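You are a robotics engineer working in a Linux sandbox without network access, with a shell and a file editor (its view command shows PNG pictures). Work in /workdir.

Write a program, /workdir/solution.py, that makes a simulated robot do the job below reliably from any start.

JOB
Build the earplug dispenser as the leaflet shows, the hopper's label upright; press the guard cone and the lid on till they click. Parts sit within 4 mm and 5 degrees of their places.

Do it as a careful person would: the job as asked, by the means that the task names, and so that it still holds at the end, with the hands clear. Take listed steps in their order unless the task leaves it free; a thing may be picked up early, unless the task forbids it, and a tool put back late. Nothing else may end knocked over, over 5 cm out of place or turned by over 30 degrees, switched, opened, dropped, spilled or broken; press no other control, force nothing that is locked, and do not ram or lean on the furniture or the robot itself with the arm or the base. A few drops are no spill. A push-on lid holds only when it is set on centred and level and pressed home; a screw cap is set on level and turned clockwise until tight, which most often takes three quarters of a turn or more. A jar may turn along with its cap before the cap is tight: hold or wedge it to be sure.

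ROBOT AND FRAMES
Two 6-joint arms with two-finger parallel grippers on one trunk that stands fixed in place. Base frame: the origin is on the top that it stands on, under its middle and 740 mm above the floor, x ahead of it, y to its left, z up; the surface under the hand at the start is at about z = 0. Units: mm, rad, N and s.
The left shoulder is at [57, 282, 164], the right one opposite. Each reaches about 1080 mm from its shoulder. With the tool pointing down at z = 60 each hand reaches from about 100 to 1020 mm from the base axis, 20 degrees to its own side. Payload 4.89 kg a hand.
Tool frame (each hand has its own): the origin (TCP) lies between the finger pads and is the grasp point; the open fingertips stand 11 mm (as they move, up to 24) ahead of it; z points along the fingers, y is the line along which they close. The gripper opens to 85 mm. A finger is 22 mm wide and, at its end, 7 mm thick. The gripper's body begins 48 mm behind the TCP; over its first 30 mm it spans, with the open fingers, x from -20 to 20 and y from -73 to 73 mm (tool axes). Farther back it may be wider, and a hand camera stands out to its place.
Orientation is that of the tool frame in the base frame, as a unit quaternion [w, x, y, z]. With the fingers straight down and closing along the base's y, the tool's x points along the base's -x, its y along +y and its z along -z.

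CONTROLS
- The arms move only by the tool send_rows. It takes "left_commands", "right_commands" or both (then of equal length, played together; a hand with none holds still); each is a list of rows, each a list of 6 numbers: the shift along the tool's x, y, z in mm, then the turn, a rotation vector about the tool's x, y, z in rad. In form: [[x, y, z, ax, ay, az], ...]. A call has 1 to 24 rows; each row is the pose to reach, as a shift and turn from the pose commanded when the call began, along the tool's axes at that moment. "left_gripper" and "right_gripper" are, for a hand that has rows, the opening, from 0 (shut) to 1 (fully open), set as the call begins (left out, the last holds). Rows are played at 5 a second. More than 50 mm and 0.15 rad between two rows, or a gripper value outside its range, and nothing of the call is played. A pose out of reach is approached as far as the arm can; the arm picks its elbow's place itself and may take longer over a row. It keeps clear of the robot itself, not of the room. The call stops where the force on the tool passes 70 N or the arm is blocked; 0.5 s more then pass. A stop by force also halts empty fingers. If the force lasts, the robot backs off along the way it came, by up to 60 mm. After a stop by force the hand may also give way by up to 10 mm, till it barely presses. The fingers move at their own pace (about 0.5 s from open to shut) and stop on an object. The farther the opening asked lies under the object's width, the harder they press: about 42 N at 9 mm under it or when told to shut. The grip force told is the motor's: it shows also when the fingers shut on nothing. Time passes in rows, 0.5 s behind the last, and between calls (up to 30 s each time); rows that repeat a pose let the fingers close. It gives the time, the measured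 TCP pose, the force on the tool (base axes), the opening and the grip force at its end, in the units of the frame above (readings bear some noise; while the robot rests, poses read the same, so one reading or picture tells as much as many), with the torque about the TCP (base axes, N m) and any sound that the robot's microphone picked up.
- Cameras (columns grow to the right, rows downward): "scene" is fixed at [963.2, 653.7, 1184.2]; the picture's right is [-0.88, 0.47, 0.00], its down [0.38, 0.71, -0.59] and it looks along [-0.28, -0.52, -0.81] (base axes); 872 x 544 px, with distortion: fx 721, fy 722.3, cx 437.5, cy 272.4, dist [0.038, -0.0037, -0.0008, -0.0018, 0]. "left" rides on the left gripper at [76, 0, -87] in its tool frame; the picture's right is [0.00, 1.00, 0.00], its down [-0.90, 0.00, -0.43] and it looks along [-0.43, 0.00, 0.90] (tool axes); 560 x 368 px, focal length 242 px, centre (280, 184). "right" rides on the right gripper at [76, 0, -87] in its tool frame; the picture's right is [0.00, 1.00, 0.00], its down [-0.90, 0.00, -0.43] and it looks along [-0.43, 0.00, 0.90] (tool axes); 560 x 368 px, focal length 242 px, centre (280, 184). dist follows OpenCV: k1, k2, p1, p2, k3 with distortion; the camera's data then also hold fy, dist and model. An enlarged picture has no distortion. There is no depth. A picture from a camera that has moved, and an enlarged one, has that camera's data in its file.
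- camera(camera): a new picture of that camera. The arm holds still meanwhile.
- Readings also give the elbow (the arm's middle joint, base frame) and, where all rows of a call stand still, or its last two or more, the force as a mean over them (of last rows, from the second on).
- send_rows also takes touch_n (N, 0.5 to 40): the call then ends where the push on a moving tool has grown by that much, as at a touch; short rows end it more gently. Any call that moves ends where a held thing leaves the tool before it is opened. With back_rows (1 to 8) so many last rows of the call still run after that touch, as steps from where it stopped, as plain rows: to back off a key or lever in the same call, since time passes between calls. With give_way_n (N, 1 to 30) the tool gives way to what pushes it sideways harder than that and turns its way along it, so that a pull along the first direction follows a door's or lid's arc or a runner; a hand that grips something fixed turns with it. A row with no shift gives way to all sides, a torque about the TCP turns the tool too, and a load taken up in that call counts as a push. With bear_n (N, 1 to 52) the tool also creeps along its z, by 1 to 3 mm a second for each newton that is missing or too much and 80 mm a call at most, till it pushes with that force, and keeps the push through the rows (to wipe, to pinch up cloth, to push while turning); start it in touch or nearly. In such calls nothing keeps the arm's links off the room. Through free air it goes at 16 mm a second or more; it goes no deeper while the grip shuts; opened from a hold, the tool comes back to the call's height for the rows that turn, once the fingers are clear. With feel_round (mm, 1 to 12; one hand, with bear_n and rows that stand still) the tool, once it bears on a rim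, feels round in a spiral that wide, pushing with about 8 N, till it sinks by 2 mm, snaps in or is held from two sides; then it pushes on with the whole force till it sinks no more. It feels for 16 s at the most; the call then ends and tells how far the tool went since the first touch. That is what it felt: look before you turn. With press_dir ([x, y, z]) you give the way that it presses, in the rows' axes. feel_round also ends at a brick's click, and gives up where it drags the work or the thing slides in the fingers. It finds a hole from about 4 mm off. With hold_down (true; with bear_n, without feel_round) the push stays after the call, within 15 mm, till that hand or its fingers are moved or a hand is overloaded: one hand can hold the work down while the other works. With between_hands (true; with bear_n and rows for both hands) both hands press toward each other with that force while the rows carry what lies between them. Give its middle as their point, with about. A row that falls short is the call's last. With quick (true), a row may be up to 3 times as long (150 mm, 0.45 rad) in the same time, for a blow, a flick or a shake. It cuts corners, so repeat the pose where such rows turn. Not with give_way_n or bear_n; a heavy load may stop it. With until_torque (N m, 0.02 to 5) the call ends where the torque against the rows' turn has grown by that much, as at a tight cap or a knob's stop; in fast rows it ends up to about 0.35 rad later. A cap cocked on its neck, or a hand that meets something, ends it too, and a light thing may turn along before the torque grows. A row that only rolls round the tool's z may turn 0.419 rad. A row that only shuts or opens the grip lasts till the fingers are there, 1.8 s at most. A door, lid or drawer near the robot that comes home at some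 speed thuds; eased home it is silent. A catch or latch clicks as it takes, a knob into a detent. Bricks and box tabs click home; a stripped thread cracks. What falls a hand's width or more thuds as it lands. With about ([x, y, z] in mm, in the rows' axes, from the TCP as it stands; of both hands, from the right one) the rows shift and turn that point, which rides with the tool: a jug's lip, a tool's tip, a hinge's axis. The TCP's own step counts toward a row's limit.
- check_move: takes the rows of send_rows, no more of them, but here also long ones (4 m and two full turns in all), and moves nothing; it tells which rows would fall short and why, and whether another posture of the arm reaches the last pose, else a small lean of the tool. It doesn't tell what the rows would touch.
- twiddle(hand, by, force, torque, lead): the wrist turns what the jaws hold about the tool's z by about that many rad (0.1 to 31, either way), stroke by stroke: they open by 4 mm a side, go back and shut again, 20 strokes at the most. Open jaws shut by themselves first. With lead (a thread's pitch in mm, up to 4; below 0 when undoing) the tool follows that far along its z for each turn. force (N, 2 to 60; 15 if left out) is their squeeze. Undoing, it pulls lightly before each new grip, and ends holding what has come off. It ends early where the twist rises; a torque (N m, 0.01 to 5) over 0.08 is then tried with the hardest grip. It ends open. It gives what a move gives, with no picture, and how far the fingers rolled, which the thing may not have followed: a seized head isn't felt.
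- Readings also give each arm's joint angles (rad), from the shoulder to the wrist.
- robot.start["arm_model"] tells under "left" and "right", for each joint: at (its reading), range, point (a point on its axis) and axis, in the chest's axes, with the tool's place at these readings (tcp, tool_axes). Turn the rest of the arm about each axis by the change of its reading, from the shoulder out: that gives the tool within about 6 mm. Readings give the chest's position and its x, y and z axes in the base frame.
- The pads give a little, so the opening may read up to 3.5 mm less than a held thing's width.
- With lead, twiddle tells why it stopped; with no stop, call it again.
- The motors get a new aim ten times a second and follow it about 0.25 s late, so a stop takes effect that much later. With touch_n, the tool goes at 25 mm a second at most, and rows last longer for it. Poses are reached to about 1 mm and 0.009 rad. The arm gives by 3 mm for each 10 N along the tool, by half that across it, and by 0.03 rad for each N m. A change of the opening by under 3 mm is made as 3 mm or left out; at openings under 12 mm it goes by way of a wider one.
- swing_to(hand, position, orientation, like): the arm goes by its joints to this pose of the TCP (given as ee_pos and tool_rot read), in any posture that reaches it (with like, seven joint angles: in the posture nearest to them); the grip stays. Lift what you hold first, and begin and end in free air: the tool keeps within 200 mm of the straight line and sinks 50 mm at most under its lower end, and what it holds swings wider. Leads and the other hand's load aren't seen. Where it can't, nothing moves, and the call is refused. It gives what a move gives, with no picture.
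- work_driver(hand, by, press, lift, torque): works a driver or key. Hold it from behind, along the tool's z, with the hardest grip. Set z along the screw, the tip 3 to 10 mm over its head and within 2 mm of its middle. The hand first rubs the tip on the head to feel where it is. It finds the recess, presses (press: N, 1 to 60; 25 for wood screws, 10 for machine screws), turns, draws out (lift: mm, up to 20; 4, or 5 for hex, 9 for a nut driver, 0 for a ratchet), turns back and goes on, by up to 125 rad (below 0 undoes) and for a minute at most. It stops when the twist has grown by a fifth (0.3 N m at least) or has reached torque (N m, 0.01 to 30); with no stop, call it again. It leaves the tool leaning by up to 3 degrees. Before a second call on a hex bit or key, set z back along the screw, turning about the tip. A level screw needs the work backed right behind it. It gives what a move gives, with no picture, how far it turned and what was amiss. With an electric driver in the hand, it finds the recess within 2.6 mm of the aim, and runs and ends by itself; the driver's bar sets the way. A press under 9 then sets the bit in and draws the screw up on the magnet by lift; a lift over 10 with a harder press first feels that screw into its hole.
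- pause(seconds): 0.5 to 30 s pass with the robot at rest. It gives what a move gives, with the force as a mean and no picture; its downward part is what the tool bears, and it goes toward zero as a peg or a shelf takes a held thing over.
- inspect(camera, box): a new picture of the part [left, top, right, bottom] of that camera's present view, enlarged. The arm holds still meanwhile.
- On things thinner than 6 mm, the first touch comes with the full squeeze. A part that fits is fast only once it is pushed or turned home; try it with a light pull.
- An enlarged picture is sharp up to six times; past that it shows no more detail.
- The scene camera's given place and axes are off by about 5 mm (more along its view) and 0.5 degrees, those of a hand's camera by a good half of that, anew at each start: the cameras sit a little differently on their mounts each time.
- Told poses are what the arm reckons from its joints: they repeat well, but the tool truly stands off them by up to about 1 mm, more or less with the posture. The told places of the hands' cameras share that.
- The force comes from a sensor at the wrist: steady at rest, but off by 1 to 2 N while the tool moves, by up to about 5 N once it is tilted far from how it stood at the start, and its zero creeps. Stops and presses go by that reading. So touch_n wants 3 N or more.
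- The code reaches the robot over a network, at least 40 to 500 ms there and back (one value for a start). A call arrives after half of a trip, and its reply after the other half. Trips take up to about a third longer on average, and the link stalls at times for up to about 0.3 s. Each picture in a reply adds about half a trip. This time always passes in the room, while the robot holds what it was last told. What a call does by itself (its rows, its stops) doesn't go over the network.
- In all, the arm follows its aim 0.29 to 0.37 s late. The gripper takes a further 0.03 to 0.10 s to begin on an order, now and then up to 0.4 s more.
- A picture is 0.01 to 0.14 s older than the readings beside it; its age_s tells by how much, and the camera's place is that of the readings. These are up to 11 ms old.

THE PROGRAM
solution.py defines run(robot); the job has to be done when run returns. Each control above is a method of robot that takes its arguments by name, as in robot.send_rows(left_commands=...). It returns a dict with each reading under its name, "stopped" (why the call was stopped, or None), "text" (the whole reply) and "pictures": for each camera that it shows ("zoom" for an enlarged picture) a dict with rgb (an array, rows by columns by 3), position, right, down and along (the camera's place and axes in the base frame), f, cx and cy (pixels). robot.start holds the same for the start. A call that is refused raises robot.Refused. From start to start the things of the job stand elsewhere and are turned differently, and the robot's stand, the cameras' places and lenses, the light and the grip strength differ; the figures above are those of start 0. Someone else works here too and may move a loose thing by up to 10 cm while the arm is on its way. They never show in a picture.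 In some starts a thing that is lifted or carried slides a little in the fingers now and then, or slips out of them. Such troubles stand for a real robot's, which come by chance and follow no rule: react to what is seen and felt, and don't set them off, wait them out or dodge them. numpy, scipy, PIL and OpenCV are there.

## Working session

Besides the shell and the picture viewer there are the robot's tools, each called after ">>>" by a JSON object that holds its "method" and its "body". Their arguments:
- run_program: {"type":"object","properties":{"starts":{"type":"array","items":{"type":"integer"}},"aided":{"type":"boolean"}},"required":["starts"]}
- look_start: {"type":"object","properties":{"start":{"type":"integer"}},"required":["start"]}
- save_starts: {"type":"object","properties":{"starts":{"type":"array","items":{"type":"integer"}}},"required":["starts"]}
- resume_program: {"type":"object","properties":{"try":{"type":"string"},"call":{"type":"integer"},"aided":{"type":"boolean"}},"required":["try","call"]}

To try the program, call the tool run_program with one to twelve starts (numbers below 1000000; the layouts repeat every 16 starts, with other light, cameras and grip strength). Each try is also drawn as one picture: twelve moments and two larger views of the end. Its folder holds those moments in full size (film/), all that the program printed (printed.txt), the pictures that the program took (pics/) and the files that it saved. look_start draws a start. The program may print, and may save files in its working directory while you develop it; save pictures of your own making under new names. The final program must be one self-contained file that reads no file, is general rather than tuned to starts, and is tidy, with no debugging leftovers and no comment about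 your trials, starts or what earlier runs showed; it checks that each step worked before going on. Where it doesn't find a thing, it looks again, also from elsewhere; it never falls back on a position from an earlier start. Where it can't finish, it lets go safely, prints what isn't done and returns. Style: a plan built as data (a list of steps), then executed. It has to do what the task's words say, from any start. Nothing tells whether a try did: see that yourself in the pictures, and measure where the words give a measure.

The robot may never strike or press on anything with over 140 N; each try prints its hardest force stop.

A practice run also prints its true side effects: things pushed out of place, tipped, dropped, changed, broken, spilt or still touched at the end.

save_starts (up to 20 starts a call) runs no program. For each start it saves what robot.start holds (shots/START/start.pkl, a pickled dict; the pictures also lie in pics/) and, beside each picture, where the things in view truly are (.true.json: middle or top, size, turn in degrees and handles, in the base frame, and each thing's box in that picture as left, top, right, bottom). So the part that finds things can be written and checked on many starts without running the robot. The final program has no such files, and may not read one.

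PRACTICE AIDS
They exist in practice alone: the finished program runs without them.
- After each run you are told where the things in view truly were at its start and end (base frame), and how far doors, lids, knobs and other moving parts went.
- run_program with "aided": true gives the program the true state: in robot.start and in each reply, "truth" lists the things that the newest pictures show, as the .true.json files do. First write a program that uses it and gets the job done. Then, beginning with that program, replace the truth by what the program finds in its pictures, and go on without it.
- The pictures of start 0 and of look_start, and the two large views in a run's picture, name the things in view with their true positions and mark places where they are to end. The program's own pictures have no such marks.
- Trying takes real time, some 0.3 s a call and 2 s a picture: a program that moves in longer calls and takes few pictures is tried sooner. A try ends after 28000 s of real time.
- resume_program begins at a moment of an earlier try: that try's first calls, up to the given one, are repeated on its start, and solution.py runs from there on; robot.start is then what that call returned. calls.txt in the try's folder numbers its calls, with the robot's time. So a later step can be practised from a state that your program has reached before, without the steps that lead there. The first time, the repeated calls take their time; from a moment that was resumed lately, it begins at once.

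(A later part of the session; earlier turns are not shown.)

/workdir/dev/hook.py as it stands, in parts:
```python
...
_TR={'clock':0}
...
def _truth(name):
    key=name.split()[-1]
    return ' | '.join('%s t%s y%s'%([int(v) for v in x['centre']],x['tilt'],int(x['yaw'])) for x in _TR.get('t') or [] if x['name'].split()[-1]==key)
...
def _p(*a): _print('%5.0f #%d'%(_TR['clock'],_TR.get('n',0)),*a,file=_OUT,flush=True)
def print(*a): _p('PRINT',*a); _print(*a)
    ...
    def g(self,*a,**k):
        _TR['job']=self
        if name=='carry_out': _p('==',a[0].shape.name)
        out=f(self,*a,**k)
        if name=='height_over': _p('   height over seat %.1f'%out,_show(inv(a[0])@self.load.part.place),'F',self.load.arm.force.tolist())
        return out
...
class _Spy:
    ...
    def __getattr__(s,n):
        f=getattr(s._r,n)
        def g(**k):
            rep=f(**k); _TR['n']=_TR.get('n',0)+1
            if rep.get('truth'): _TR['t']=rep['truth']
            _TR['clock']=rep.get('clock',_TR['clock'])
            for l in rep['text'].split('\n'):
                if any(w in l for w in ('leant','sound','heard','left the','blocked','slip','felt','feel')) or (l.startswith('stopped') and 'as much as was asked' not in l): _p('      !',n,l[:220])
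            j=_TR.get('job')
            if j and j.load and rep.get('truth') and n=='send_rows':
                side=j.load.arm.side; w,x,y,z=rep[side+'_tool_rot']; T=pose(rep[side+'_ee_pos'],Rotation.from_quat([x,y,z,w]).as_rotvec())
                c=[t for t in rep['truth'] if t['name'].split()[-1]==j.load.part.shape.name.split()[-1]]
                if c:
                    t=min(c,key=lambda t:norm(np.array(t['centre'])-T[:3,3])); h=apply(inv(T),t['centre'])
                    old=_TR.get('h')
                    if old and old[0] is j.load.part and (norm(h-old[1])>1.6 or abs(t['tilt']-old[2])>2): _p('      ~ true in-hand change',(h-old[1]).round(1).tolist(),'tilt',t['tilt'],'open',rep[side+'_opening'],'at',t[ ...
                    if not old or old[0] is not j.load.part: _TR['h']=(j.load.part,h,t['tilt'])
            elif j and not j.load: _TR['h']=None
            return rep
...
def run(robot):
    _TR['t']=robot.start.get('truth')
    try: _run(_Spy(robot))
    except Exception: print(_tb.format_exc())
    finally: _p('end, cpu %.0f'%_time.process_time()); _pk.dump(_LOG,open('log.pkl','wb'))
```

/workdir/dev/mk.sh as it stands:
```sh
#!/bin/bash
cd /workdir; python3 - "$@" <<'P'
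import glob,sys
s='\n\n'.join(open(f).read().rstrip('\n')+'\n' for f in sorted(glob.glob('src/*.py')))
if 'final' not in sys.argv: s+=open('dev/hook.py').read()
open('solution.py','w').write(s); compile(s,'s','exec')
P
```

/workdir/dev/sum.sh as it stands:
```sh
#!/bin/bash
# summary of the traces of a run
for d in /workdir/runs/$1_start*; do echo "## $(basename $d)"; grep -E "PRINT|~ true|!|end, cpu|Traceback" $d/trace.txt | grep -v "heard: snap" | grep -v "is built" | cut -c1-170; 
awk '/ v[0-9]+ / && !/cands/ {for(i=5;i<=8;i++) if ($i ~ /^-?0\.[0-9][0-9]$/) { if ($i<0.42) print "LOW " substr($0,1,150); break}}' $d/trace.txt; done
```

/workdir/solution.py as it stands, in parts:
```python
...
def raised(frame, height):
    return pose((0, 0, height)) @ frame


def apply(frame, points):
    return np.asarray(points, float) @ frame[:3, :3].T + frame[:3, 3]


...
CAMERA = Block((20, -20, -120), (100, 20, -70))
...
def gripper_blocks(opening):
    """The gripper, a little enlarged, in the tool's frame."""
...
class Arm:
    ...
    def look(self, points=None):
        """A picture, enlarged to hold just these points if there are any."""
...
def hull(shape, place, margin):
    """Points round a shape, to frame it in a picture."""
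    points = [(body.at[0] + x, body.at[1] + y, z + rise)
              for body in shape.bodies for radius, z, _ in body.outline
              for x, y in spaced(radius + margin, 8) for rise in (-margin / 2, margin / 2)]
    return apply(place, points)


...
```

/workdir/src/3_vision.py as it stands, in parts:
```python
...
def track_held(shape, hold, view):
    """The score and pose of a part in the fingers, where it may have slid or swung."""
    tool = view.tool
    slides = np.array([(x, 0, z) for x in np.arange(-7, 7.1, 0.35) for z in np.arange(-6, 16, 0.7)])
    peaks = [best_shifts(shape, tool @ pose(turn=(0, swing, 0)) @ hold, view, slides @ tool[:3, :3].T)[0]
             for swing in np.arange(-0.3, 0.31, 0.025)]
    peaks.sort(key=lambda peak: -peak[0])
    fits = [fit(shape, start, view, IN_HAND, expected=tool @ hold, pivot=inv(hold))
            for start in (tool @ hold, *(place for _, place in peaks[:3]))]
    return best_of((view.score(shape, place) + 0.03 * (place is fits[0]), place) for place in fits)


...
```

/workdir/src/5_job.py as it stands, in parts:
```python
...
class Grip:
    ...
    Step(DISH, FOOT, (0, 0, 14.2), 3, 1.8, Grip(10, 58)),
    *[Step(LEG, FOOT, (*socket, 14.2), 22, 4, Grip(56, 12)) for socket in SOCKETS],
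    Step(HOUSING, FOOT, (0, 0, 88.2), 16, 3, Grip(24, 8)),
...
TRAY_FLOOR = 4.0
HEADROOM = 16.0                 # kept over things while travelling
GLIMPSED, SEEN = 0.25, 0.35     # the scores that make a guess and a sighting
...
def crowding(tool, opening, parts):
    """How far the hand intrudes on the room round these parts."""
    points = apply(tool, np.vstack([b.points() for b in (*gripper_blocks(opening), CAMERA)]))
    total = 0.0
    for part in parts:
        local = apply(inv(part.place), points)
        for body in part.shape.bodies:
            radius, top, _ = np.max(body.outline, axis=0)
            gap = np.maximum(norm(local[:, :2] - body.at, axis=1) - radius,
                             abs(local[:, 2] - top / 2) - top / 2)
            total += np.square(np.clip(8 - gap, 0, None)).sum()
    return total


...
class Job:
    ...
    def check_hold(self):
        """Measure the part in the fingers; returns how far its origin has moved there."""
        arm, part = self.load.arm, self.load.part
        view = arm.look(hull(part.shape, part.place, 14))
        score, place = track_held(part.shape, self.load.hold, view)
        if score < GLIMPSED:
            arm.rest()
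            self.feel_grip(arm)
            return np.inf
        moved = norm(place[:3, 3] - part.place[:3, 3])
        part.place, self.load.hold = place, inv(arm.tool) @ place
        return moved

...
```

>>> {"method": "run_program", "body": {"starts": [33,34,35,36,38,39,40,41,42,43,44,45], "aided": true}}

```text
start 33: the program ran to its end; ended at 434 s after 217 calls; force stops 0; side effects: none; picture: runs/013_start33/film.png
truly, at the start (base frame, mm): dispenser foot middle [628.0, -88.0, 18.0], turned 41.0 degrees; dispenser leg middle [597.0, -468.0, 49.0], turned 79.0 degrees; dispenser leg middle [608.0, -409.0, 49.0], turned 79.0 degrees; dispenser leg middle [619.0, -350.0, 49.0], turned 79.0 degrees; catch dish middle [539.0, -317.0, 16.0], turned 79.0 degrees; wheel housing middle [451.0, -404.0, 32.0], turned 79.0 degrees; metering wheel middle [621.0, 146.0, 18.0], turned 90.0 degrees; clear hopper middle [487.0, 254.0, 52.0], turned 90.0 degrees; guard cone middle [586.0, 256.0, 18.0], turned 63.0 degrees; hopper lid middle [501.0, 146.0, 21.0], turned 90.0 degrees; hopper tray middle [552.0, 202.0, 6.0], turned 90.0 degrees; leaflet middle [216.0, -62.0, 133.0], turned 80.0 degrees; leg tray middle [527.0, -378.0, 12.0], turned 79.0 degrees
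truly, at the end (base frame, mm): dispenser foot middle [628.0, -89.0, 18.0], turned 40.0 degrees; dispenser leg middle [610.0, -142.0, 59.0], turned 80.0 degrees; dispenser leg middle [592.0, -47.0, 59.0], turned 59.0 degrees; dispenser leg middle [683.0, -79.0, 59.0], turned 78.0 degrees; catch dish middle [629.0, -90.0, 26.0], turned 89.0 degrees; wheel housing middle [622.0, -81.0, 116.0], turned 41.0 degrees; metering wheel middle [628.0, -89.0, 118.0], turned 101.0 degrees; clear hopper middle [629.0, -89.0, 166.0], turned 90.0 degrees; guard cone middle [628.0, -89.0, 146.0], turned 64.0 degrees; hopper lid middle [629.0, -89.0, 223.0], turned 86.0 degrees; leg tray middle [527.0, -378.0, 12.0], turned 79.0 degrees; hopper tray middle [552.0, 202.0, 6.0], turned 90.0 degrees; leaflet middle [244.0, -76.0, 133.0], turned 88.0 degrees
The dispenser is built.

start 34: the program ran to its end; ended at 504 s after 219 calls; force stops 0; side effects: none; picture: runs/013_start34/film.png
truly, at the start (base frame, mm): dispenser foot middle [573.0, -3.0, 18.0], turned 70.0 degrees; dispenser leg middle [599.0, -386.0, 49.0], turned 97.0 degrees; dispenser leg middle [592.0, -326.0, 49.0], turned 97.0 degrees; dispenser leg middle [584.0, -267.0, 49.0], turned 97.0 degrees; catch dish middle [497.0, -261.0, 16.0], turned 97.0 degrees; wheel housing middle [441.0, -371.0, 32.0], turned 97.0 degrees; metering wheel middle [585.0, 188.0, 18.0], turned 80.0 degrees; clear hopper middle [499.0, 334.0, 52.0], turned 18.0 degrees; guard cone middle [604.0, 296.0, 18.0], turned 80.0 degrees; hopper lid middle [467.0, 208.0, 21.0], turned 80.0 degrees; hopper tray middle [526.0, 255.0, 6.0], turned 80.0 degrees; leg tray middle [505.0, -323.0, 12.0], turned 97.0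 degrees
truly, at the end (base frame, mm): dispenser foot middle [573.0, -3.0, 18.0], turned 70.0 degrees; dispenser leg middle [582.0, -58.0, 59.0], turned 97.0 degrees; dispenser leg middle [616.0, 33.0, 59.0], turned 127.0 degrees; dispenser leg middle [520.0, 16.0, 59.0], turned 97.0 degrees; catch dish middle [573.0, -4.0, 26.0], turned 67.0 degrees; wheel housing middle [563.0, 0.0, 116.0], turned 70.0 degrees; metering wheel middle [573.0, -3.0, 118.0], turned 70.0 degrees; clear hopper middle [572.0, -3.0, 166.0], turned 18.0 degrees; guard cone middle [573.0, -3.0, 146.0], turned 79.0 degrees; hopper lid middle [572.0, -3.0, 223.0], turned 80.0 degrees; leg tray middle [505.0, -323.0, 12.0], turned 97.0 degrees; hopper tray middle [526.0, 255.0, 6.0], turned 80.0 degrees; leaflet middle [222.0, -94.0, 133.0], turned 90.0 degrees
The dispenser is built.

start 35: the program ran to its end; ended at 512 s after 225 calls; force stops 0; side effects: none; picture: runs/013_start35/film.png
truly, at the start (base frame, mm): dispenser foot middle [534.0, -94.0, 18.0], turned -120.0 degrees; dispenser leg middle [613.0, -438.0, 49.0], turned 93.0 degrees; dispenser leg middle [609.0, -378.0, 49.0], turned 93.0 degrees; dispenser leg middle [606.0, -318.0, 49.0], turned 93.0 degrees; catch dish middle [521.0, -305.0, 16.0], turned 93.0 degrees; wheel housing middle [456.0, -411.0, 32.0], turned 93.0 degrees; metering wheel middle [576.0, 110.0, 18.0], turned 69.0 degrees; clear hopper middle [489.0, 259.0, 52.0], turned 69.0 degrees; guard cone middle [592.0, 209.0, 18.0], turned -106.0 degrees; hopper lid middle [464.0, 153.0, 21.0], turned 69.0 degrees; hopper tray middle [531.0, 187.0, 6.0], turned 69.0 degrees; leg tray middle [524.0, -367.0, 12.0], turned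 93.0 degrees; leaflet middle [195.0, -71.0, 133.0], turned 80.0 degrees
truly, at the end (base frame, mm): dispenser foot middle [534.0, -94.0, 18.0], turned -120.0 degrees; dispenser leg middle [485.0, -122.0, 59.0], turned 94.0 degrees; dispenser leg middle [533.0, -38.0, 59.0], turned 124.0 degrees; dispenser leg middle [582.0, -121.0, 59.0], turned 94.0 degrees; catch dish middle [534.0, -94.0, 26.0], turned 113.0 degrees; wheel housing middle [525.0, -99.0, 116.0], turned 120.0 degrees; metering wheel middle [533.0, -94.0, 118.0], turned 60.0 degrees; clear hopper middle [534.0, -93.0, 166.0], turned 70.0 degrees; guard cone middle [533.0, -94.0, 146.0], turned -106.0 degrees; hopper lid middle [534.0, -93.0, 223.0], turned 69.0 degrees; leg tray middle [524.0, -367.0, 12.0], turned 93.0 degrees; hopper tray middle [531.0, 187.0, 6.0], turned 69.0 degrees; leaflet middle [230.0, -87.0, 133.0], turned 90.0 degrees
The dispenser is built.

start 36: the program ran to its end; ended at 522 s after 218 calls; force stops 0; side effects: none; picture: runs/013_start36/film.png
truly, at the start (base frame, mm): dispenser foot middle [604.0, 29.0, 18.0], turned -144.0 degrees; dispenser leg middle [634.0, -335.0, 49.0], turned 106.0 degrees; dispenser leg middle [617.0, -277.0, 49.0], turned 106.0 degrees; dispenser leg middle [600.0, -220.0, 49.0], turned 106.0 degrees; catch dish middle [514.0, -227.0, 16.0], turned 106.0 degrees; wheel housing middle [475.0, -345.0, 32.0], turned 106.0 degrees; metering wheel middle [572.0, 222.0, 18.0], turned 80.0 degrees; clear hopper middle [474.0, 371.0, 52.0], turned 53.0 degrees; guard cone middle [591.0, 330.0, 18.0], turned 80.0 degrees; hopper lid middle [454.0, 242.0, 21.0], turned 80.0 degrees; leg tray middle [531.0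, -287.0, 12.0], turned 106.0 degrees; hopper tray middle [513.0, 289.0, 6.0], turned 80.0 degrees; leaflet middle [206.0, 94.0, 133.0], turned 95.0 degrees
truly, at the end (base frame, mm): dispenser foot middle [604.0, 29.0, 18.0], turned -144.0 degrees; dispenser leg middle [636.0, -16.0, 59.0], turned 101.0 degrees; dispenser leg middle [548.0, 23.0, 59.0], turned 121.0 degrees; dispenser leg middle [627.0, 80.0, 59.0], turned 122.0 degrees; catch dish middle [604.0, 29.0, 26.0], turned 91.0 degrees; wheel housing middle [593.0, 28.0, 116.0], turned 96.0 degrees; metering wheel middle [604.0, 29.0, 118.0], turned 95.0 degrees; clear hopper middle [604.0, 29.0, 166.0], turned 49.0 degrees; guard cone middle [604.0, 29.0, 146.0], turned 76.0 degrees; hopper lid middle [604.0, 29.0, 223.0], turned 76.0 degrees; hopper tray middle [513.0, 289.0, 6.0], turned 80.0 degrees; leg tray middle [531.0, -287.0, 12.0], turned 106.0 degrees; leaflet middle [221.0, 99.0, 133.0], turned 91.0 degrees
The dispenser is built.

start 38: the program ran to its end; ended at 541 s after 221 calls; force stops 0; side effects: none; picture: runs/013_start38/film.png
truly, at the start (base frame, mm): dispenser foot middle [471.0, 70.0, 18.0], turned 80.0 degrees; dispenser leg middle [578.0, -292.0, 49.0], turned 84.0 degrees; dispenser leg middle [584.0, -233.0, 49.0], turned 84.0 degrees; dispenser leg middle [590.0, -173.0, 49.0], turned 84.0 degrees; catch dish middle [507.0, -148.0, 16.0], turned 84.0 degrees; wheel housing middle [427.0, -243.0, 32.0], turned 84.0 degrees; metering wheel middle [577.0, 286.0, 18.0], turned 98.0 degrees; clear hopper middle [429.0, 374.0, 52.0], turned 98.0 degrees; guard cone middle [520.0, 385.0, 18.0], turned -71.0 degrees; hopper lid middle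 [458.0, 269.0, 21.0], turned 98.0 degrees; leg tray middle [501.0, -210.0, 12.0], turned 84.0 degrees; hopper tray middle [500.0, 331.0, 6.0], turned 98.0 degrees; leaflet middle [189.0, 37.0, 133.0], turned 99.0 degrees
truly, at the end (base frame, mm): dispenser foot middle [471.0, 70.0, 18.0], turned 80.0 degrees; dispenser leg middle [490.0, 17.0, 59.0], turned 84.0 degrees; dispenser leg middle [507.0, 113.0, 59.0], turned 54.0 degrees; dispenser leg middle [416.0, 80.0, 59.0], turned 84.0 degrees; catch dish middle [472.0, 70.0, 26.0], turned 69.0 degrees; wheel housing middle [461.0, 72.0, 116.0], turned 80.0 degrees; metering wheel middle [472.0, 70.0, 118.0], turned 80.0 degrees; clear hopper middle [472.0, 70.0, 166.0], turned 97.0 degrees; guard cone middle [472.0, 70.0, 146.0], turned -76.0 degrees; hopper lid middle [472.0, 70.0, 223.0], turned 94.0 degrees; hopper tray middle [500.0, 331.0, 6.0], turned 98.0 degrees; leg tray middle [501.0, -210.0, 12.0], turned 84.0 degrees; leaflet middle [217.0, 38.0, 133.0], turned 93.0 degrees
The dispenser is built.

start 39: the program ran to its end; ended at 490 s after 218 calls; force stops 0; side effects: none; picture: runs/013_start39/film.png
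truly, at the start (base frame, mm): dispenser foot middle [523.0, -30.0, 18.0], turned 12.0 degrees; dispenser leg middle [594.0, -377.0, 49.0], turned 79.0 degrees; dispenser leg middle [605.0, -318.0, 49.0], turned 79.0 degrees; dispenser leg middle [617.0, -259.0, 49.0], turned 79.0 degrees; catch dish middle [536.0, -226.0, 16.0], turned 79.0 degrees; wheel housing middle [448.0, -313.0, 32.0], turned 79.0 degrees; metering wheel middle [588.0, 175.0, 18.0], turned 79.0 degrees; clear hopper middle [475.0, 305.0, 52.0], turned 79.0 degrees; guard cone middle [580.0, 284.0, 18.0], turned -14.0 degrees; hopper lid middle [470.0, 196.0, 21.0], turned 79.0 degrees; leg tray middle [525.0, -287.0, 12.0], turned 79.0 degrees; hopper tray middle [529.0, 242.0, 6.0], turned 79.0 degrees; leaflet middle [213.0, -100.0, 133.0], turned 80.0 degrees
truly, at the end (base frame, mm): dispenser foot middle [523.0, -30.0, 18.0], turned 12.0 degrees; dispenser leg middle [511.0, 24.0, 59.0], turned 60.0 degrees; dispenser leg middle [576.0, -48.0, 59.0], turned 79.0 degrees; dispenser leg middle [481.0, -68.0, 59.0], turned 60.0 degrees; catch dish middle [523.0, -31.0, 26.0], turned 59.0 degrees; wheel housing middle [515.0, -37.0, 116.0], turned 132.0 degrees; metering wheel middle [522.0, -31.0, 118.0], turned 71.0 degrees; clear hopper middle [523.0, -31.0, 166.0], turned 81.0 degrees; guard cone middle [522.0, -30.0, 146.0], turned -13.0 degrees; hopper lid middle [523.0, -31.0, 223.0], turned 81.0 degrees; leg tray middle [525.0, -287.0, 12.0], turned 79.0 degrees; hopper tray middle [529.0, 242.0, 6.0], turned 79.0 degrees; leaflet middle [230.0, -110.0, 133.0], turned 85.0 degrees
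The dispenser is built.

start 40: the program ran to its end; ended at 436 s after 219 calls; force stops 0; side effects: none; picture: runs/013_start40/film.png
truly, at the start (base frame, mm): dispenser foot middle [545.0, 8.0, 18.0], turned 162.0 degrees; dispenser leg middle [596.0, -345.0, 49.0], turned 76.0 degrees; dispenser leg middle [611.0, -286.0, 49.0], turned 76.0 degrees; dispenser leg middle [625.0, -228.0, 49.0], turned 76.0 degrees; catch dish middle [547.0, -191.0, 16.0], turned 76.0 degrees; wheel housing middle [454.0, -273.0, 32.0], turned 76.0 degrees; metering wheel middle [615.0, 186.0, 18.0], turned 84.0 degrees; clear hopper middle [492.0, 306.0, 52.0], turned 84.0 degrees; guard cone middle [598.0, 299.0, 18.0], turned -95.0 degrees; hopper lid middle [496.0, 197.0, 21.0], turned 84.0 degrees; leg tray middle [532.0, -251.0, 12.0], turned 76.0 degrees; hopper tray middle [551.0, 248.0, 6.0], turned 84.0 degrees; leaflet middle [214.0, 47.0, 133.0], turned 97.0 degrees
truly, at the end (base frame, mm): dispenser foot middle [545.0, 8.0, 18.0], turned 162.0 degrees; dispenser leg middle [508.0, 49.0, 59.0], turned 57.0 degrees; dispenser leg middle [528.0, -45.0, 59.0], turned 58.0 degrees; dispenser leg middle [600.0, 19.0, 59.0], turned 77.0 degrees; catch dish middle [545.0, 8.0, 26.0], turned 88.0 degrees; wheel housing middle [539.0, 16.0, 116.0], turned 42.0 degrees; metering wheel middle [546.0, 8.0, 118.0], turned 102.0 degrees; clear hopper middle [545.0, 8.0, 166.0], turned 86.0 degrees; guard cone middle [545.0, 8.0, 146.0], turned -93.0 degrees; hopper lid middle [545.0, 8.0, 223.0], turned 86.0 degrees; leg tray middle [532.0, -251.0, 12.0], turned 76.0 degrees; hopper tray middle [551.0, 248.0, 6.0], turned 84.0 degrees; leaflet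 middle [215.0, 47.0, 133.0], turned 97.0 degrees
The dispenser is built.

start 41: the program ran to its end; ended at 453 s after 221 calls; force stops 0; side effects: none; picture: runs/013_start41/film.png
truly, at the start (base frame, mm): dispenser foot middle [608.0, -22.0, 18.0], turned -166.0 degrees; dispenser leg middle [634.0, -381.0, 49.0], turned 94.0 degrees; dispenser leg middle [630.0, -321.0, 49.0], turned 94.0 degrees; dispenser leg middle [626.0, -262.0, 49.0], turned 94.0 degrees; catch dish middle [540.0, -251.0, 16.0], turned 94.0 degrees; wheel housing middle [477.0, -357.0, 32.0], turned 94.0 degrees; metering wheel middle [584.0, 175.0, 18.0], turned 83.0 degrees; clear hopper middle [462.0, 298.0, 52.0], turned 83.0 degrees; guard cone middle [568.0, 302.0, 18.0], turned 119.0 degrees; hopper lid middle [464.0, 189.0, 21.0], turned 83.0 degrees; hopper tray middle [521.0, 238.0, 6.0], turned 83.0 degrees; leg tray middle [545.0, -312.0, 12.0], turned 94.0 degrees
truly, at the end (base frame, mm): dispenser foot middle [608.0, -22.0, 18.0], turned -166.0 degrees; dispenser leg middle [648.0, 16.0, 59.0], turned 129.0 degrees; dispenser leg middle [621.0, -77.0, 59.0], turned 98.0 degrees; dispenser leg middle [554.0, -7.0, 59.0], turned 127.0 degrees; catch dish middle [608.0, -22.0, 26.0], turned 67.0 degrees; wheel housing middle [598.0, -20.0, 116.0], turned 74.0 degrees; metering wheel middle [608.0, -23.0, 118.0], turned 73.0 degrees; clear hopper middle [608.0, -23.0, 166.0], turned 86.0 degrees; guard cone middle [608.0, -23.0, 146.0], turned 123.0 degrees; hopper lid middle [608.0, -23.0, 223.0], turned 86.0 degrees; leg tray middle [545.0, -312.0, 12.0], turned 94.0 degrees; hopper tray middle [521.0, 238.0, 6.0], turned 83.0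 degrees; leaflet middle [215.0, -15.0, 133.0], turned 98.0 degrees
The dispenser is built.

start 42: the program ran to its end; ended at 539 s after 217 calls; force stops 0; side effects: none; picture: runs/013_start42/film.png
truly, at the start (base frame, mm): dispenser foot middle [595.0, -38.0, 18.0], turned 177.0 degrees; dispenser leg middle [605.0, -375.0, 49.0], turned 94.0 degrees; dispenser leg middle [602.0, -315.0, 49.0], turned 94.0 degrees; dispenser leg middle [598.0, -255.0, 49.0], turned 94.0 degrees; catch dish middle [512.0, -243.0, 16.0], turned 94.0 degrees; wheel housing middle [448.0, -349.0, 32.0], turned 94.0 degrees; metering wheel middle [597.0, 158.0, 18.0], turned 79.0 degrees; clear hopper middle [516.0, 306.0, 52.0], turned -141.0 degrees; guard cone middle [618.0, 266.0, 18.0], turned 79.0 degrees; hopper lid middle [479.0, 180.0, 21.0], turned 79.0 degrees; hopper tray middle [539.0, 225.0, 6.0], turned 79.0 degrees; leg tray middle [516.0, -305.0, 12.0], turned 94.0 degrees
truly, at the end (base frame, mm): dispenser foot middle [595.0, -37.0, 18.0], turned 177.0 degrees; dispenser leg middle [548.0, -7.0, 59.0], turned 120.0 degrees; dispenser leg middle [645.0, -12.0, 59.0], turned 90.0 degrees; dispenser leg middle [592.0, -93.0, 59.0], turned 120.0 degrees; catch dish middle [594.0, -38.0, 26.0], turned 110.0 degrees; wheel housing middle [586.0, -32.0, 116.0], turned 57.0 degrees; metering wheel middle [595.0, -38.0, 118.0], turned 57.0 degrees; clear hopper middle [595.0, -37.0, 166.0], turned -144.0 degrees; guard cone middle [594.0, -37.0, 146.0], turned 76.0 degrees; hopper lid middle [595.0, -37.0, 223.0], turned 75.0 degrees; leg tray middle [516.0, -305.0, 12.0], turned 94.0 degrees; hopper tray middle [539.0, 226.0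, 6.0], turned 79.0 degrees; leaflet middle [229.0, -104.0, 133.0], turned 85.0 degrees
The dispenser is built.

start 43: the program ran to its end; ended at 458 s after 226 calls; force stops 0; side effects: none; picture: runs/013_start43/film.png
truly, at the start (base frame, mm): dispenser foot middle [526.0, -32.0, 18.0], turned 141.0 degrees; dispenser leg middle [588.0, -391.0, 49.0], turned 79.0 degrees; dispenser leg middle [600.0, -332.0, 49.0], turned 79.0 degrees; dispenser leg middle [611.0, -273.0, 49.0], turned 79.0 degrees; catch dish middle [531.0, -240.0, 16.0], turned 79.0 degrees; wheel housing middle [442.0, -326.0, 32.0], turned 79.0 degrees; metering wheel middle [598.0, 216.0, 18.0], turned 90.0 degrees; clear hopper middle [463.0, 323.0, 52.0], turned 90.0 degrees; guard cone middle [598.0, 326.0, 18.0], turned 90.0 degrees; hopper lid middle [478.0, 215.0, 21.0], turned 90.0 degrees; leg tray middle [519.0, -301.0, 12.0], turned 79.0 degrees; hopper tray middle [528.0, 271.0, 6.0], turned 90.0 degrees; leaflet middle [210.0, 22.0, 133.0], turned 91.0 degrees
truly, at the end (base frame, mm): dispenser foot middle [526.0, -32.0, 18.0], turned 141.0 degrees; dispenser leg middle [491.0, -75.0, 59.0], turned 59.0 degrees; dispenser leg middle [582.0, -41.0, 59.0], turned 79.0 degrees; dispenser leg middle [507.0, 21.0, 59.0], turned 55.0 degrees; catch dish middle [526.0, -32.0, 26.0], turned 66.0 degrees; wheel housing middle [523.0, -22.0, 116.0], turned 21.0 degrees; metering wheel middle [526.0, -31.0, 118.0], turned 81.0 degrees; clear hopper middle [527.0, -31.0, 166.0], turned 91.0 degrees; guard cone middle [526.0, -31.0, 146.0], turned 91.0 degrees; hopper lid middle [527.0, -31.0, 223.0], turned 91.0 degrees; leg tray middle [519.0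, -301.0, 12.0], turned 79.0 degrees; hopper tray middle [528.0, 271.0, 6.0], turned 90.0 degrees; leaflet middle [210.0, 22.0, 133.0], turned 91.0 degrees
The dispenser is built.

start 44: the program ran to its end; ended at 441 s after 217 calls; force stops 0; side effects: none; picture: runs/013_start44/film.png
truly, at the start (base frame, mm): dispenser foot middle [505.0, 12.0, 18.0], turned -147.0 degrees; dispenser leg middle [620.0, -315.0, 49.0], turned 92.0 degrees; dispenser leg middle [618.0, -255.0, 49.0], turned 92.0 degrees; dispenser leg middle [616.0, -195.0, 49.0], turned 92.0 degrees; catch dish middle [530.0, -181.0, 16.0], turned 92.0 degrees; wheel housing middle [464.0, -286.0, 32.0], turned 92.0 degrees; metering wheel middle [596.0, 247.0, 18.0], turned 95.0 degrees; clear hopper middle [498.0, 355.0, 52.0], turned 104.0 degrees; guard cone middle [600.0, 353.0, 18.0], turned 101.0 degrees; hopper lid middle [477.0, 236.0, 21.0], turned 95.0 degrees; hopper tray middle [522.0, 296.0, 6.0], turned 95.0 degrees; leg tray middle [533.0, -243.0, 12.0], turned 92.0 degrees
truly, at the end (base frame, mm): dispenser foot middle [505.0, 11.0, 18.0], turned -147.0 degrees; dispenser leg middle [449.0, 8.0, 59.0], turned 127.0 degrees; dispenser leg middle [535.0, -36.0, 59.0], turned 96.0 degrees; dispenser leg middle [530.0, 61.0, 59.0], turned 126.0 degrees; catch dish middle [505.0, 10.0, 26.0], turned 83.0 degrees; wheel housing middle [495.0, 10.0, 116.0], turned 93.0 degrees; metering wheel middle [506.0, 11.0, 118.0], turned 93.0 degrees; clear hopper middle [506.0, 10.0, 166.0], turned 107.0 degrees; guard cone middle [505.0, 11.0, 146.0], turned 105.0 degrees; hopper lid middle [506.0, 10.0, 223.0], turned 98.0 degrees; hopper tray middle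 [522.0, 296.0, 6.0], turned 95.0 degrees; leg tray middle [533.0, -243.0, 12.0], turned 92.0 degrees; leaflet middle [230.0, -71.0, 133.0], turned 82.0 degrees
The dispenser is built.

start 45: the program ran to its end; ended at 458 s after 217 calls; force stops 0; side effects: none; picture: runs/013_start45/film.png
truly, at the start (base frame, mm): dispenser foot middle [523.0, -95.0, 18.0], turned -108.0 degrees; dispenser leg middle [613.0, -416.0, 49.0], turned 86.0 degrees; dispenser leg middle [617.0, -356.0, 49.0], turned 86.0 degrees; dispenser leg middle [622.0, -296.0, 49.0], turned 86.0 degrees; catch dish middle [538.0, -273.0, 16.0], turned 86.0 degrees; wheel housing middle [460.0, -369.0, 32.0], turned 86.0 degrees; metering wheel middle [590.0, 140.0, 18.0], turned 99.0 degrees; clear hopper middle [491.0, 254.0, 52.0], turned -172.0 degrees; guard cone middle [574.0, 249.0, 18.0], turned 99.0 degrees; hopper lid middle [472.0, 121.0, 21.0], turned 99.0 degrees; leg tray middle [534.0, -335.0, 12.0], turned 86.0 degrees; hopper tray middle [513.0, 184.0, 6.0], turned 99.0 degrees; leaflet middle [199.0, -21.0, 133.0], turned 79.0 degrees
truly, at the end (base frame, mm): dispenser foot middle [523.0, -95.0, 18.0], turned -108.0 degrees; dispenser leg middle [576.0, -112.0, 59.0], turned 78.0 degrees; dispenser leg middle [481.0, -132.0, 59.0], turned 58.0 degrees; dispenser leg middle [511.0, -40.0, 59.0], turned 59.0 degrees; catch dish middle [523.0, -95.0, 26.0], turned 67.0 degrees; wheel housing middle [515.0, -102.0, 116.0], turned 132.0 degrees; metering wheel middle [523.0, -95.0, 118.0], turned 72.0 degrees; clear hopper middle [522.0, -95.0, 166.0], turned -170.0 degrees; guard cone middle [523.0, -95.0, 146.0], turned 101.0 degrees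; hopper lid middle [522.0, -95.0, 223.0], turned 101.0 degrees; leg tray middle [534.0, -335.0, 12.0], turned 86.0 degrees; hopper tray middle [513.0, 184.0, 6.0], turned 99.0 degrees; leaflet middle [215.0, -19.0, 133.0], turned 83.0 degrees
The dispenser is built.
```

```bash
cd /workdir; dev/sum.sh 013 | grep -v "open 17\|open 18\|open 25\|LOW.* leg 0.[34]"
```

```text
## 013_start33
  241 #115       ~ true in-hand change [0.2, 0.5, 3.3] tilt 1 open 7.8 at [451.0, -403.0, 145.0]
  434 #217 end, cpu 72
## 013_start34
  504 #219 end, cpu 75
## 013_start35
  512 #225 end, cpu 74
## 013_start36
  522 #218 end, cpu 74
## 013_start38
  540 #221 end, cpu 75
LOW   387 #154    v52 guard cone 0.37 [518.8, 385.3, 5.8] t[0.5, 0.2] y0.0 moved 2.1    TRUE [520, 385, 18] t0 y-71
LOW   486 #197    v65 lid 0.05 [456.8, 262.8, 0.8] t[0.7, -0.6] y-0.0 moved 11.2    TRUE [435, 350, 21] t0 y94
## 013_start39
  490 #218 end, cpu 73
## 013_start40
  288 #140       ~ true in-hand change [-1.2, -1.2, 0.6] tilt 0 open 22.0 at [546.0, 8.0, 192.0]
  436 #219 end, cpu 74
## 013_start41
  453 #221 end, cpu 74
LOW   409 #197    v65 lid 0.05 [458.2, 204.5, 0.7] t[0.7, 0.8] y-0.0 moved 13.0    TRUE [535, 223, 21] t0 y83
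## 013_start42
  538 #217 end, cpu 74
## 013_start43
  446 #220       ~ true in-hand change [0.8, -0.4, -2.0] tilt 0 open 26.0 at [527.0, -32.0, 222.0]
  458 #226 end, cpu 77
LOW   363 #177    v59 hopper -0.03 [463.0, 325.7, 3.4] t[0.3, -0.1] y-0.0 moved 3.8    TRUE [519, 344, 52] t0 y90
## 013_start44
  441 #217 end, cpu 73
## 013_start45
  458 #217 end, cpu 73
```

```bash
cd /workdir; cat > dev/held.py <<'P'
import glob,re,sys,ast
import numpy as np
for d in sorted(sum([glob.glob('/workdir/runs/%s_start*'%a) for a in sys.argv[1:]],[])):
    f=d+'/trace.txt'
    try: L=open(f).read().split('\n')
    except: L=open(d+'/printed.txt').read().split('\n')
    for l in L:
        m=re.search(r'held (.*?) (-?\d\.\d\d) (\[.*?\]).* change (\[.*?\]) (\[.*?\])',l)
        if m:
            c=np.array(ast.literal_eval(m[4])); r=np.array(ast.literal_eval(m[5]))
            if np.abs(c).max()>1.2 or np.abs(r[:2]).max()>2: print(d[-11:],l[:10],m[1],m[2],m[3],m[4],m[5])
P
python3 dev/held.py 009 010 012 013
```

```text
009_start16   125 #51  leg 0.50 [568.6, -386.5, 30.1] [-3.9, -0.1, 3.4] [-0.0, 1.6, 0.0]
009_start16   134 #55  leg 0.62 [528.3, 26.9, 68.1] [-2.4, -0.4, 4.0] [-0.4, 1.2, 0.3]
009_start16   161 #71  leg 0.59 [558.7, -265.9, 26.8] [-6.9, -0.1, 6.6] [-0.6, 3.3, 0.0]
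009_start16   170 #75  leg 0.64 [446.7, -27.1, 71.1] [1.4, 0.1, 0.2] [0.1, -0.5, -0.1]
009_start16   197 #91  leg 0.52 [572.1, -324.2, 30.3] [-3.3, -0.3, -0.7] [-0.1, -4.1, -0.0]
010_start18   476 #191 hopper 0.58 [572.7, -3.1, 165.0] [0.0, 0.1, 2.5] [-0.0, 0.2, 0.1]
010_start20   397 #190 hopper 0.54 [603.2, 29.2, 159.8] [0.0, 0.1, 6.8] [-0.0, -0.0, 0.1]
012_start27   130 #50  leg 0.69 [598.9, -332.0, 32.5] [0.3, 0.0, 1.6] [-0.1, 0.2, -0.0]
012_start37   186 #72  leg 0.58 [602.5, -367.6, 19.8] [1.6, 0.0, 14.5] [-0.1, 0.0, 0.0]
012_start37   195 #76  leg 0.57 [457.8, -62.8, 64.2] [0.5, 0.1, 7.2] [0.3, -0.5, 0.2]
013_start33   244 #117 wheel housing 0.68 [629.9, -89.3, 133.5] [-0.1, -0.0, 3.8] [-0.1, 0.1, 0.9]
013_start35   428 #188 hopper 0.59 [489.7, 259.9, 34.1] [0.1, 1.3, 0.1] [0.2, 0.0, 1.1]
013_start38   393 #158 guard cone 0.57 [519.8, 385.9, 34.6] [-1.5, -0.1, 1.3] [-0.7, 0.2, -0.1]
013_start38   401 #161 guard cone 0.56 [469.6, 70.4, 177.8] [-0.3, -0.1, 1.8] [-0.1, 0.2, 0.0]
013_start39   225 #94  leg 0.60 [605.4, -318.3, 29.9] [0.6, -0.1, 4.3] [-0.1, -0.3, -0.0]
```

```bash
cd /workdir; grep -A14 "#70 \|#69 " runs/012_start37/trace.txt | cut -c1-220 | head -16; grep -A14 "== guard cone" runs/013_start38/trace.txt | cut -c1-190; python3 dev/rep.py 13:38 51 52 53 54
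```

```text
  181 #69    v24 leg 0.51 [604.0, -366.8, 4.2] t[0.1, 0.1] y-0.0 moved 0.1    TRUE [604, -367, 49] t0 y84 | [610, -307, 49] t0 y84 | [509, 20, 59] t0 y51
  181 #69    v24 leg 0.75 [604.1, -366.7, 4.1] t[0.0, -0.0] y0.0 moved 0.3    TRUE [604, -367, 49] t0 y84 | [610, -307, 49] t0 y84 | [509, 20, 59] t0 y51
  181 #69    v24 leg 0.72 [604.1, -366.7, 4.1] t[0.0, -0.0] y0.0 moved 0.0    TRUE [604, -367, 49] t0 y84 | [610, -307, 49] t0 y84 | [509, 20, 59] t0 y51
  186 #72    v25 held leg 0.58 [602.5, -367.6, 19.8] t[0.1, -0.1] y-0.0 change [1.6, 0.0, 14.5] [-0.1, 0.0, 0.0]    TRUE [604, -367, 63] t0 y82 | [610, -307, 49] t0 y84 | [509, 20, 59] t0 y51
  188 #73       ~ true in-hand change [0.6, 0.3, 8.9] tilt 0 open 11.6 at [604.0, -367.0, 155.0]
  195 #76    v26 held leg 0.57 [457.8, -62.8, 64.2] t[-1.0, 0.6] y-33.1 change [0.5, 0.1, 7.2] [0.3, -0.5, 0.2]    TRUE [458, -62, 106] t1 y49 | [610, -307, 49] t0 y84 | [509, 20, 59] t0 y51
  195 #77    v27 foot 0.78 [505.8, -36.0, -0.2] t[0.0, -0.0] y-3.1 moved 0.3    TRUE [506, -36, 18] t0 y-3
  199 #79    v28 held leg 0.64 [455.5, -60.6, 41.8] t[0.1, -0.2] y-33.1 change [-0.6, -0.0, 0.8] [-0.1, 0.1, -0.1]    TRUE [457, -61, 84] t1 y49 | [610, -307, 49] t0 y84 | [509, 20, 59] t0 y51
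  205 #80    height over seat 2.2 [-0.3, 0.3, 2.2] t[0.2, -0.1] y-0.0 F [-0.1, -0.8, 1.5]
  211 #85    v29 leg 0.80 [455.0, -61.2, 14.8] t[0.2, -0.0] y-33.1 moved 1.1    TRUE [456, -61, 59] t0 y49 | [610, -307, 49] t0 y84 | [509, 20, 59] t0 y51
  211 #85 == leg
  216 #87    v30 leg 0.69 [609.9, -306.9, 4.0] t[-0.0, -0.0] y0.0 moved 2.7    TRUE [456, -61, 59] t0 y49 | [610, -307, 49] t0 y84 | [509, 20, 59] t0 y51
  216 #87    v30 leg 0.77 [609.5, -306.9, 4.1] t[0.1, -0.0] y0.0 moved 2.4    TRUE [456, -61, 59] t0 y49 | [610, -307, 49] t0 y84 | [509, 20, 59] t0 y51
  216 #87    v30 leg 0.80 [609.6, -306.9, 4.2] t[0.1, -0.0] y-0.0 moved 0.1    TRUE [456, -61, 59] t0 y49 | [610, -307, 49] t0 y84 | [509, 20, 59] t0 y51
  222 #90    v31 leg 0.44 [609.8, -307.1, 4.2] t[0.1, -0.1] y-0.0 moved 0.3    TRUE [456, -61, 59] t0 y49 | [610, -307, 49] t0 y84 | [509, 20, 59] t0 y51
  222 #90    v31 leg 0.70 [609.8, -307.1, 4.2] t[0.1, -0.1] y-0.0 moved 0.4    TRUE [456, -61, 59] t0 y49 | [610, -307, 49] t0 y84 | [509, 20, 59] t0 y51
  371 #148 == guard cone
  379 #151    v51 guard cone 0.82 [520.1, 385.5, 4.2] t[0.3, 0.0] y-0.0 moved 2.7    TRUE [520, 385, 18] t0 y-71
  387 #154    v52 guard cone 0.37 [518.8, 385.3, 5.8] t[0.5, 0.2] y0.0 moved 2.1    TRUE [520, 385, 18] t0 y-71
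  393 #158    v53 held guard cone 0.57 [519.8, 385.9, 34.6] t[0.2, -0.7] y0.1 change [-1.5, -0.1, 1.3] [-0.7, 0.2, -0.1]    TRUE [520, 386, 48] t0 y-72
  401 #161    v54 held guard cone 0.56 [469.6, 70.4, 177.8] t[0.2, 0.1] y-0.8 change [-0.3, -0.1, 1.8] [-0.1, 0.2, 0.0]    TRUE [470, 71, 192] t1 y-77
  401 #162    v55 wheel housing 0.68 [471.1, 69.9, 88.1] t[0.1, -0.0] y-40.5 moved 0.2    TRUE [461, 72, 116] t0 y80
  406 #164    v56 held guard cone 0.59 [471.2, 69.7, 148.7] t[-0.0, 0.5] y-0.5 change [0.2, 0.3, -0.1] [0.4, -0.2, -0.3]    TRUE [471, 70, 163] t1 y-77
  411 #165       ~ true in-hand change [-0.0, -0.7, 1.8] tilt 0 open 17.6 at [472.0, 69.0, 147.0]
  411 #165    height over seat 1.1 [0.8, -0.5, 1.1] t[-0.1, 0.3] y0.3 F [-0.2, 0.0, 2.3]
  414 #166       ! send_rows heard: snap
  414 #166       ~ true in-hand change [-0.0, 0.1, -5.6] tilt 0 open 17.6 at [473.0, 69.0, 146.0]
  422 #171    v57 guard cone 0.78 [471.2, 70.0, 132.6] t[0.4, 0.0] y-0.5 moved 0.1    TRUE [472, 70, 146] t0 y-76
  422 #171 == hopper
  430 #174    v58 hopper 0.56 [428.7, 374.2, 3.6] t[0.1, 0.0] y0.0 moved 4.1    TRUE [429, 374, 52] t0 y98
  438 #177    v59 hopper 0.57 [429.0, 374.2, 4.2] t[0.1, 0.0] y-0.0 moved 0.7    TRUE [429, 374, 52] t0 y98
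```

View /workdir/view/a.png

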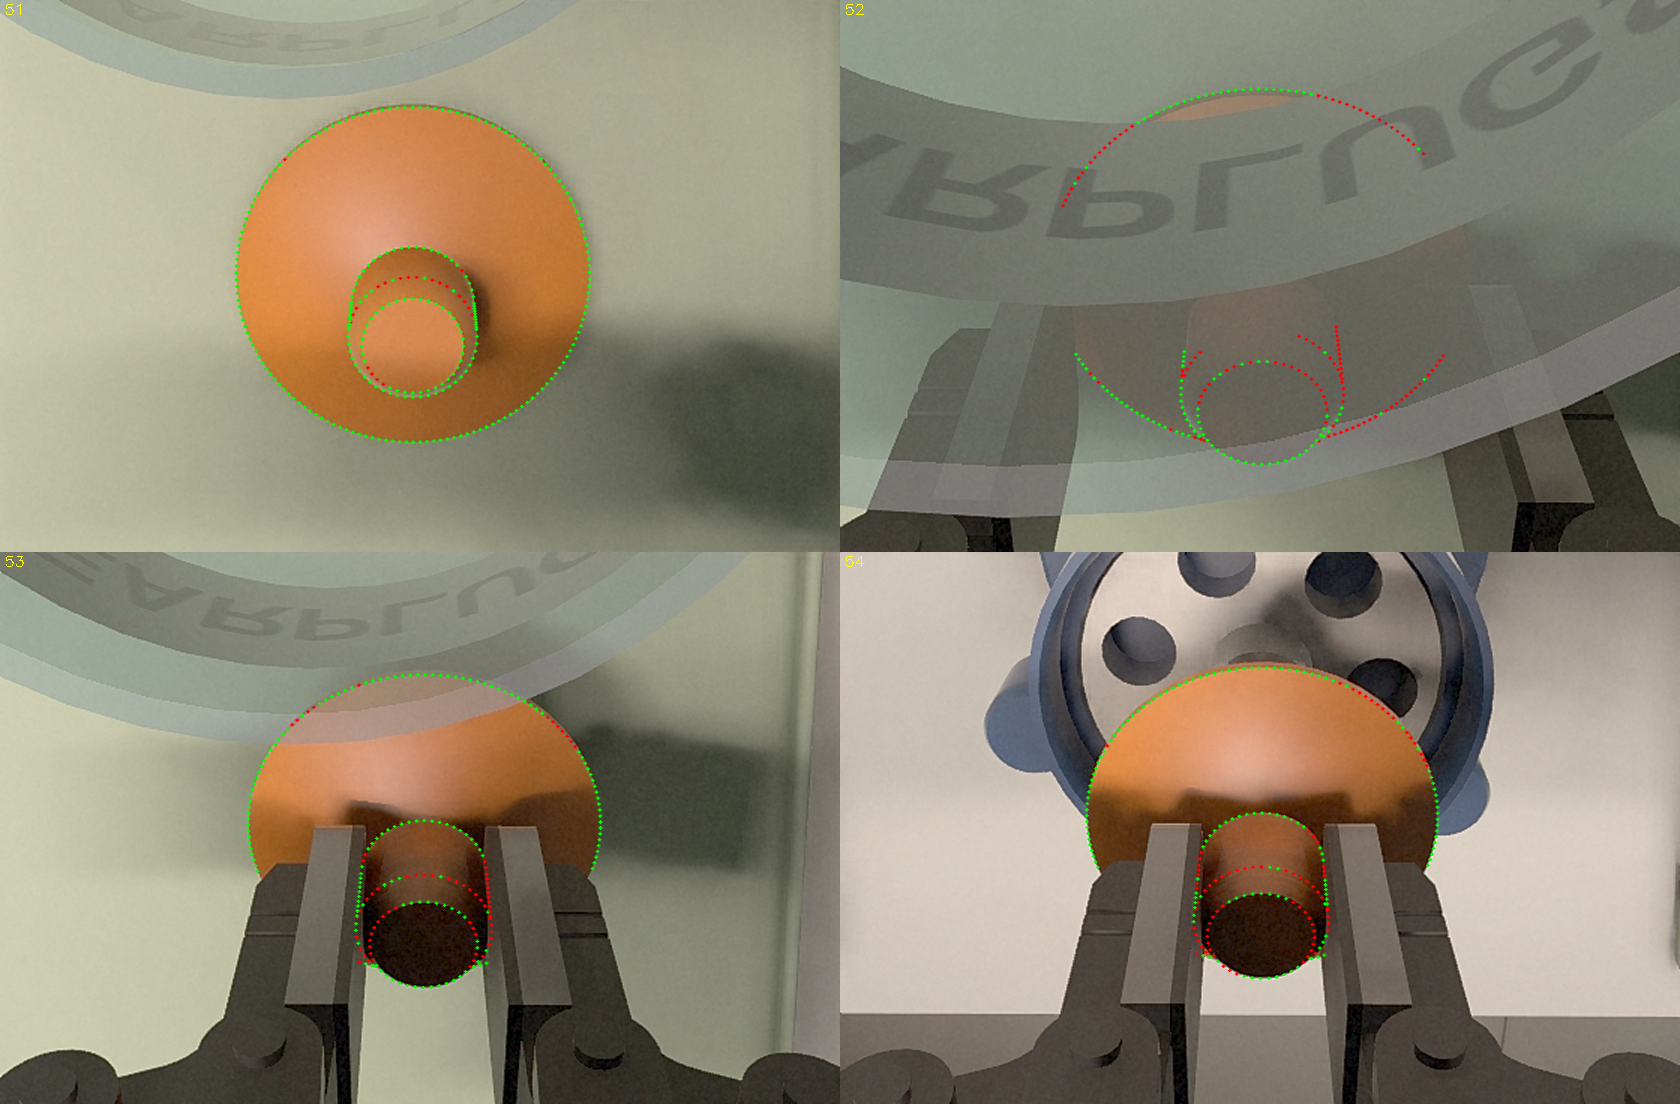

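```bash
cd /workdir; python3 - <<'P'
s=open('src/5_job.py').read()
s=s.replace("Grip(56, 12)","Grip(50, 12)").replace("HEADROOM = 16.0 ","HEADROOM = 22.0 ")
s=s.replace("""    points = apply(tool, np.vstack([b.points() for b in (*gripper_blocks(opening), CAMERA)]))
""","""    sight_line = np.linspace((76, 0, -87), (20, 0, 10), 20)
    blocks = (*gripper_blocks(opening), CAMERA)
    points = apply(tool, np.vstack([sight_line, *(block.points() for block in blocks)]))
""")
s=s.replace('"""How far the hand intrudes on the room round these parts."""','"""How far the hand and its camera\'s line of sight intrude on the room round these parts."""')
s=s.replace("""        view = arm.look(hull(part.shape, part.place, 14))
        score, place = track_held""","""        view = arm.look(np.vstack([hull(part.shape, raised(part.place, dz), 12) for dz in (0, -10)]))
        score, place = track_held""")
open('src/5_job.py','w').write(s)
s=open('src/3_vision.py').read()
s=s.replace("np.arange(-6, 16, 0.7)","np.arange(-6, 26, 0.7)")
open('src/3_vision.py','w').write(s)
s=open('dev/hook.py').read()
s=s.replace("""        def g(**k):
            rep=f(**k);""","""        def g(**k):
            j=_TR.get('job'); rep=None
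            if _DROP and n=='send_rows' and j and j.load and j.load.part.shape.name in _DROP['shapes'] and j.load.part not in _TR.setdefault('dropped',[]) and len(_TR['dropped'])<_DROP['most']:
                if _TR.get('dl') is not j.load: _TR['dl']=j.load; _TR['dk']=int(_TR['rng'].choice(_DROP['calls']))
                _TR['dk']-=1
                key=j.load.arm.side+'_commands'
                if _TR['dk']==0 and key in k:
                    _TR['dropped'].append(j.load.part); rows=k[key]; cut=int(_TR['rng'].integers(1,len(rows)+1)); gk=j.load.arm.side+'_gripper'
                    f(**{key:rows[:cut]}); f(**{key:[[0]*6]*4,gk:min(1,(j.load.width+5)/85)}); rep=f(**{key:[[0]*6]*4,gk:0}); _TR['n']+=2
                    _p('      ! forced drop at',np.round(rep[j.load.arm.side+'_ee_pos']).tolist(),'row',cut,'of',len(rows),'TRUE',end='') if 0 else _p('      ! forced drop at',np.round(rep[j.load.arm.side+'_ee_pos']).tolist(),'row',cut,'of',len(rows))
                    _TR['t']=rep.get('truth') or _TR['t']; _p('      ! now',j.load.part.shape.name,_truth(j.load.part.shape.name))
            rep=rep or f(**k);""")
s=s.replace("_p('      ! forced drop at',np.round(rep[j.load.arm.side+'_ee_pos']).tolist(),'row',cut,'of',len(rows),'TRUE',end='') if 0 else ","")
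s=s.replace("    _TR['t']=robot.start.get('truth')\n","    _TR['t']=robot.start.get('truth'); _TR['rng']=np.random.default_rng(int(np.asarray(robot.start['pictures']['left']['rgb']).astype(np.int64).sum()))\n")
open('dev/hook.py','w').write(s)
s=open('dev/mk.sh').read()
s=s.replace("s+=open('dev/hook.py').read()","s+=open('dev/hook.py').read()+'\\n_DROP='+(sys.argv[1] if len(sys.argv)>1 else 'None')+'\\n'")
open('dev/mk.sh','w').write(s)
P
dev/mk.sh "dict(shapes=['catch dish','wheel housing','metering wheel','guard cone','hopper','lid'],calls=[1,2,2,3,3,4],most=9)"; tail -3 solution.py
```

```text
    finally: _p('end, cpu %.0f'%_time.process_time()); _pk.dump(_LOG,open('log.pkl','wb'))

_DROP=dict(shapes=['catch dish','wheel housing','metering wheel','guard cone','hopper','lid'],calls=[1,2,2,3,3,4],most=9)
```

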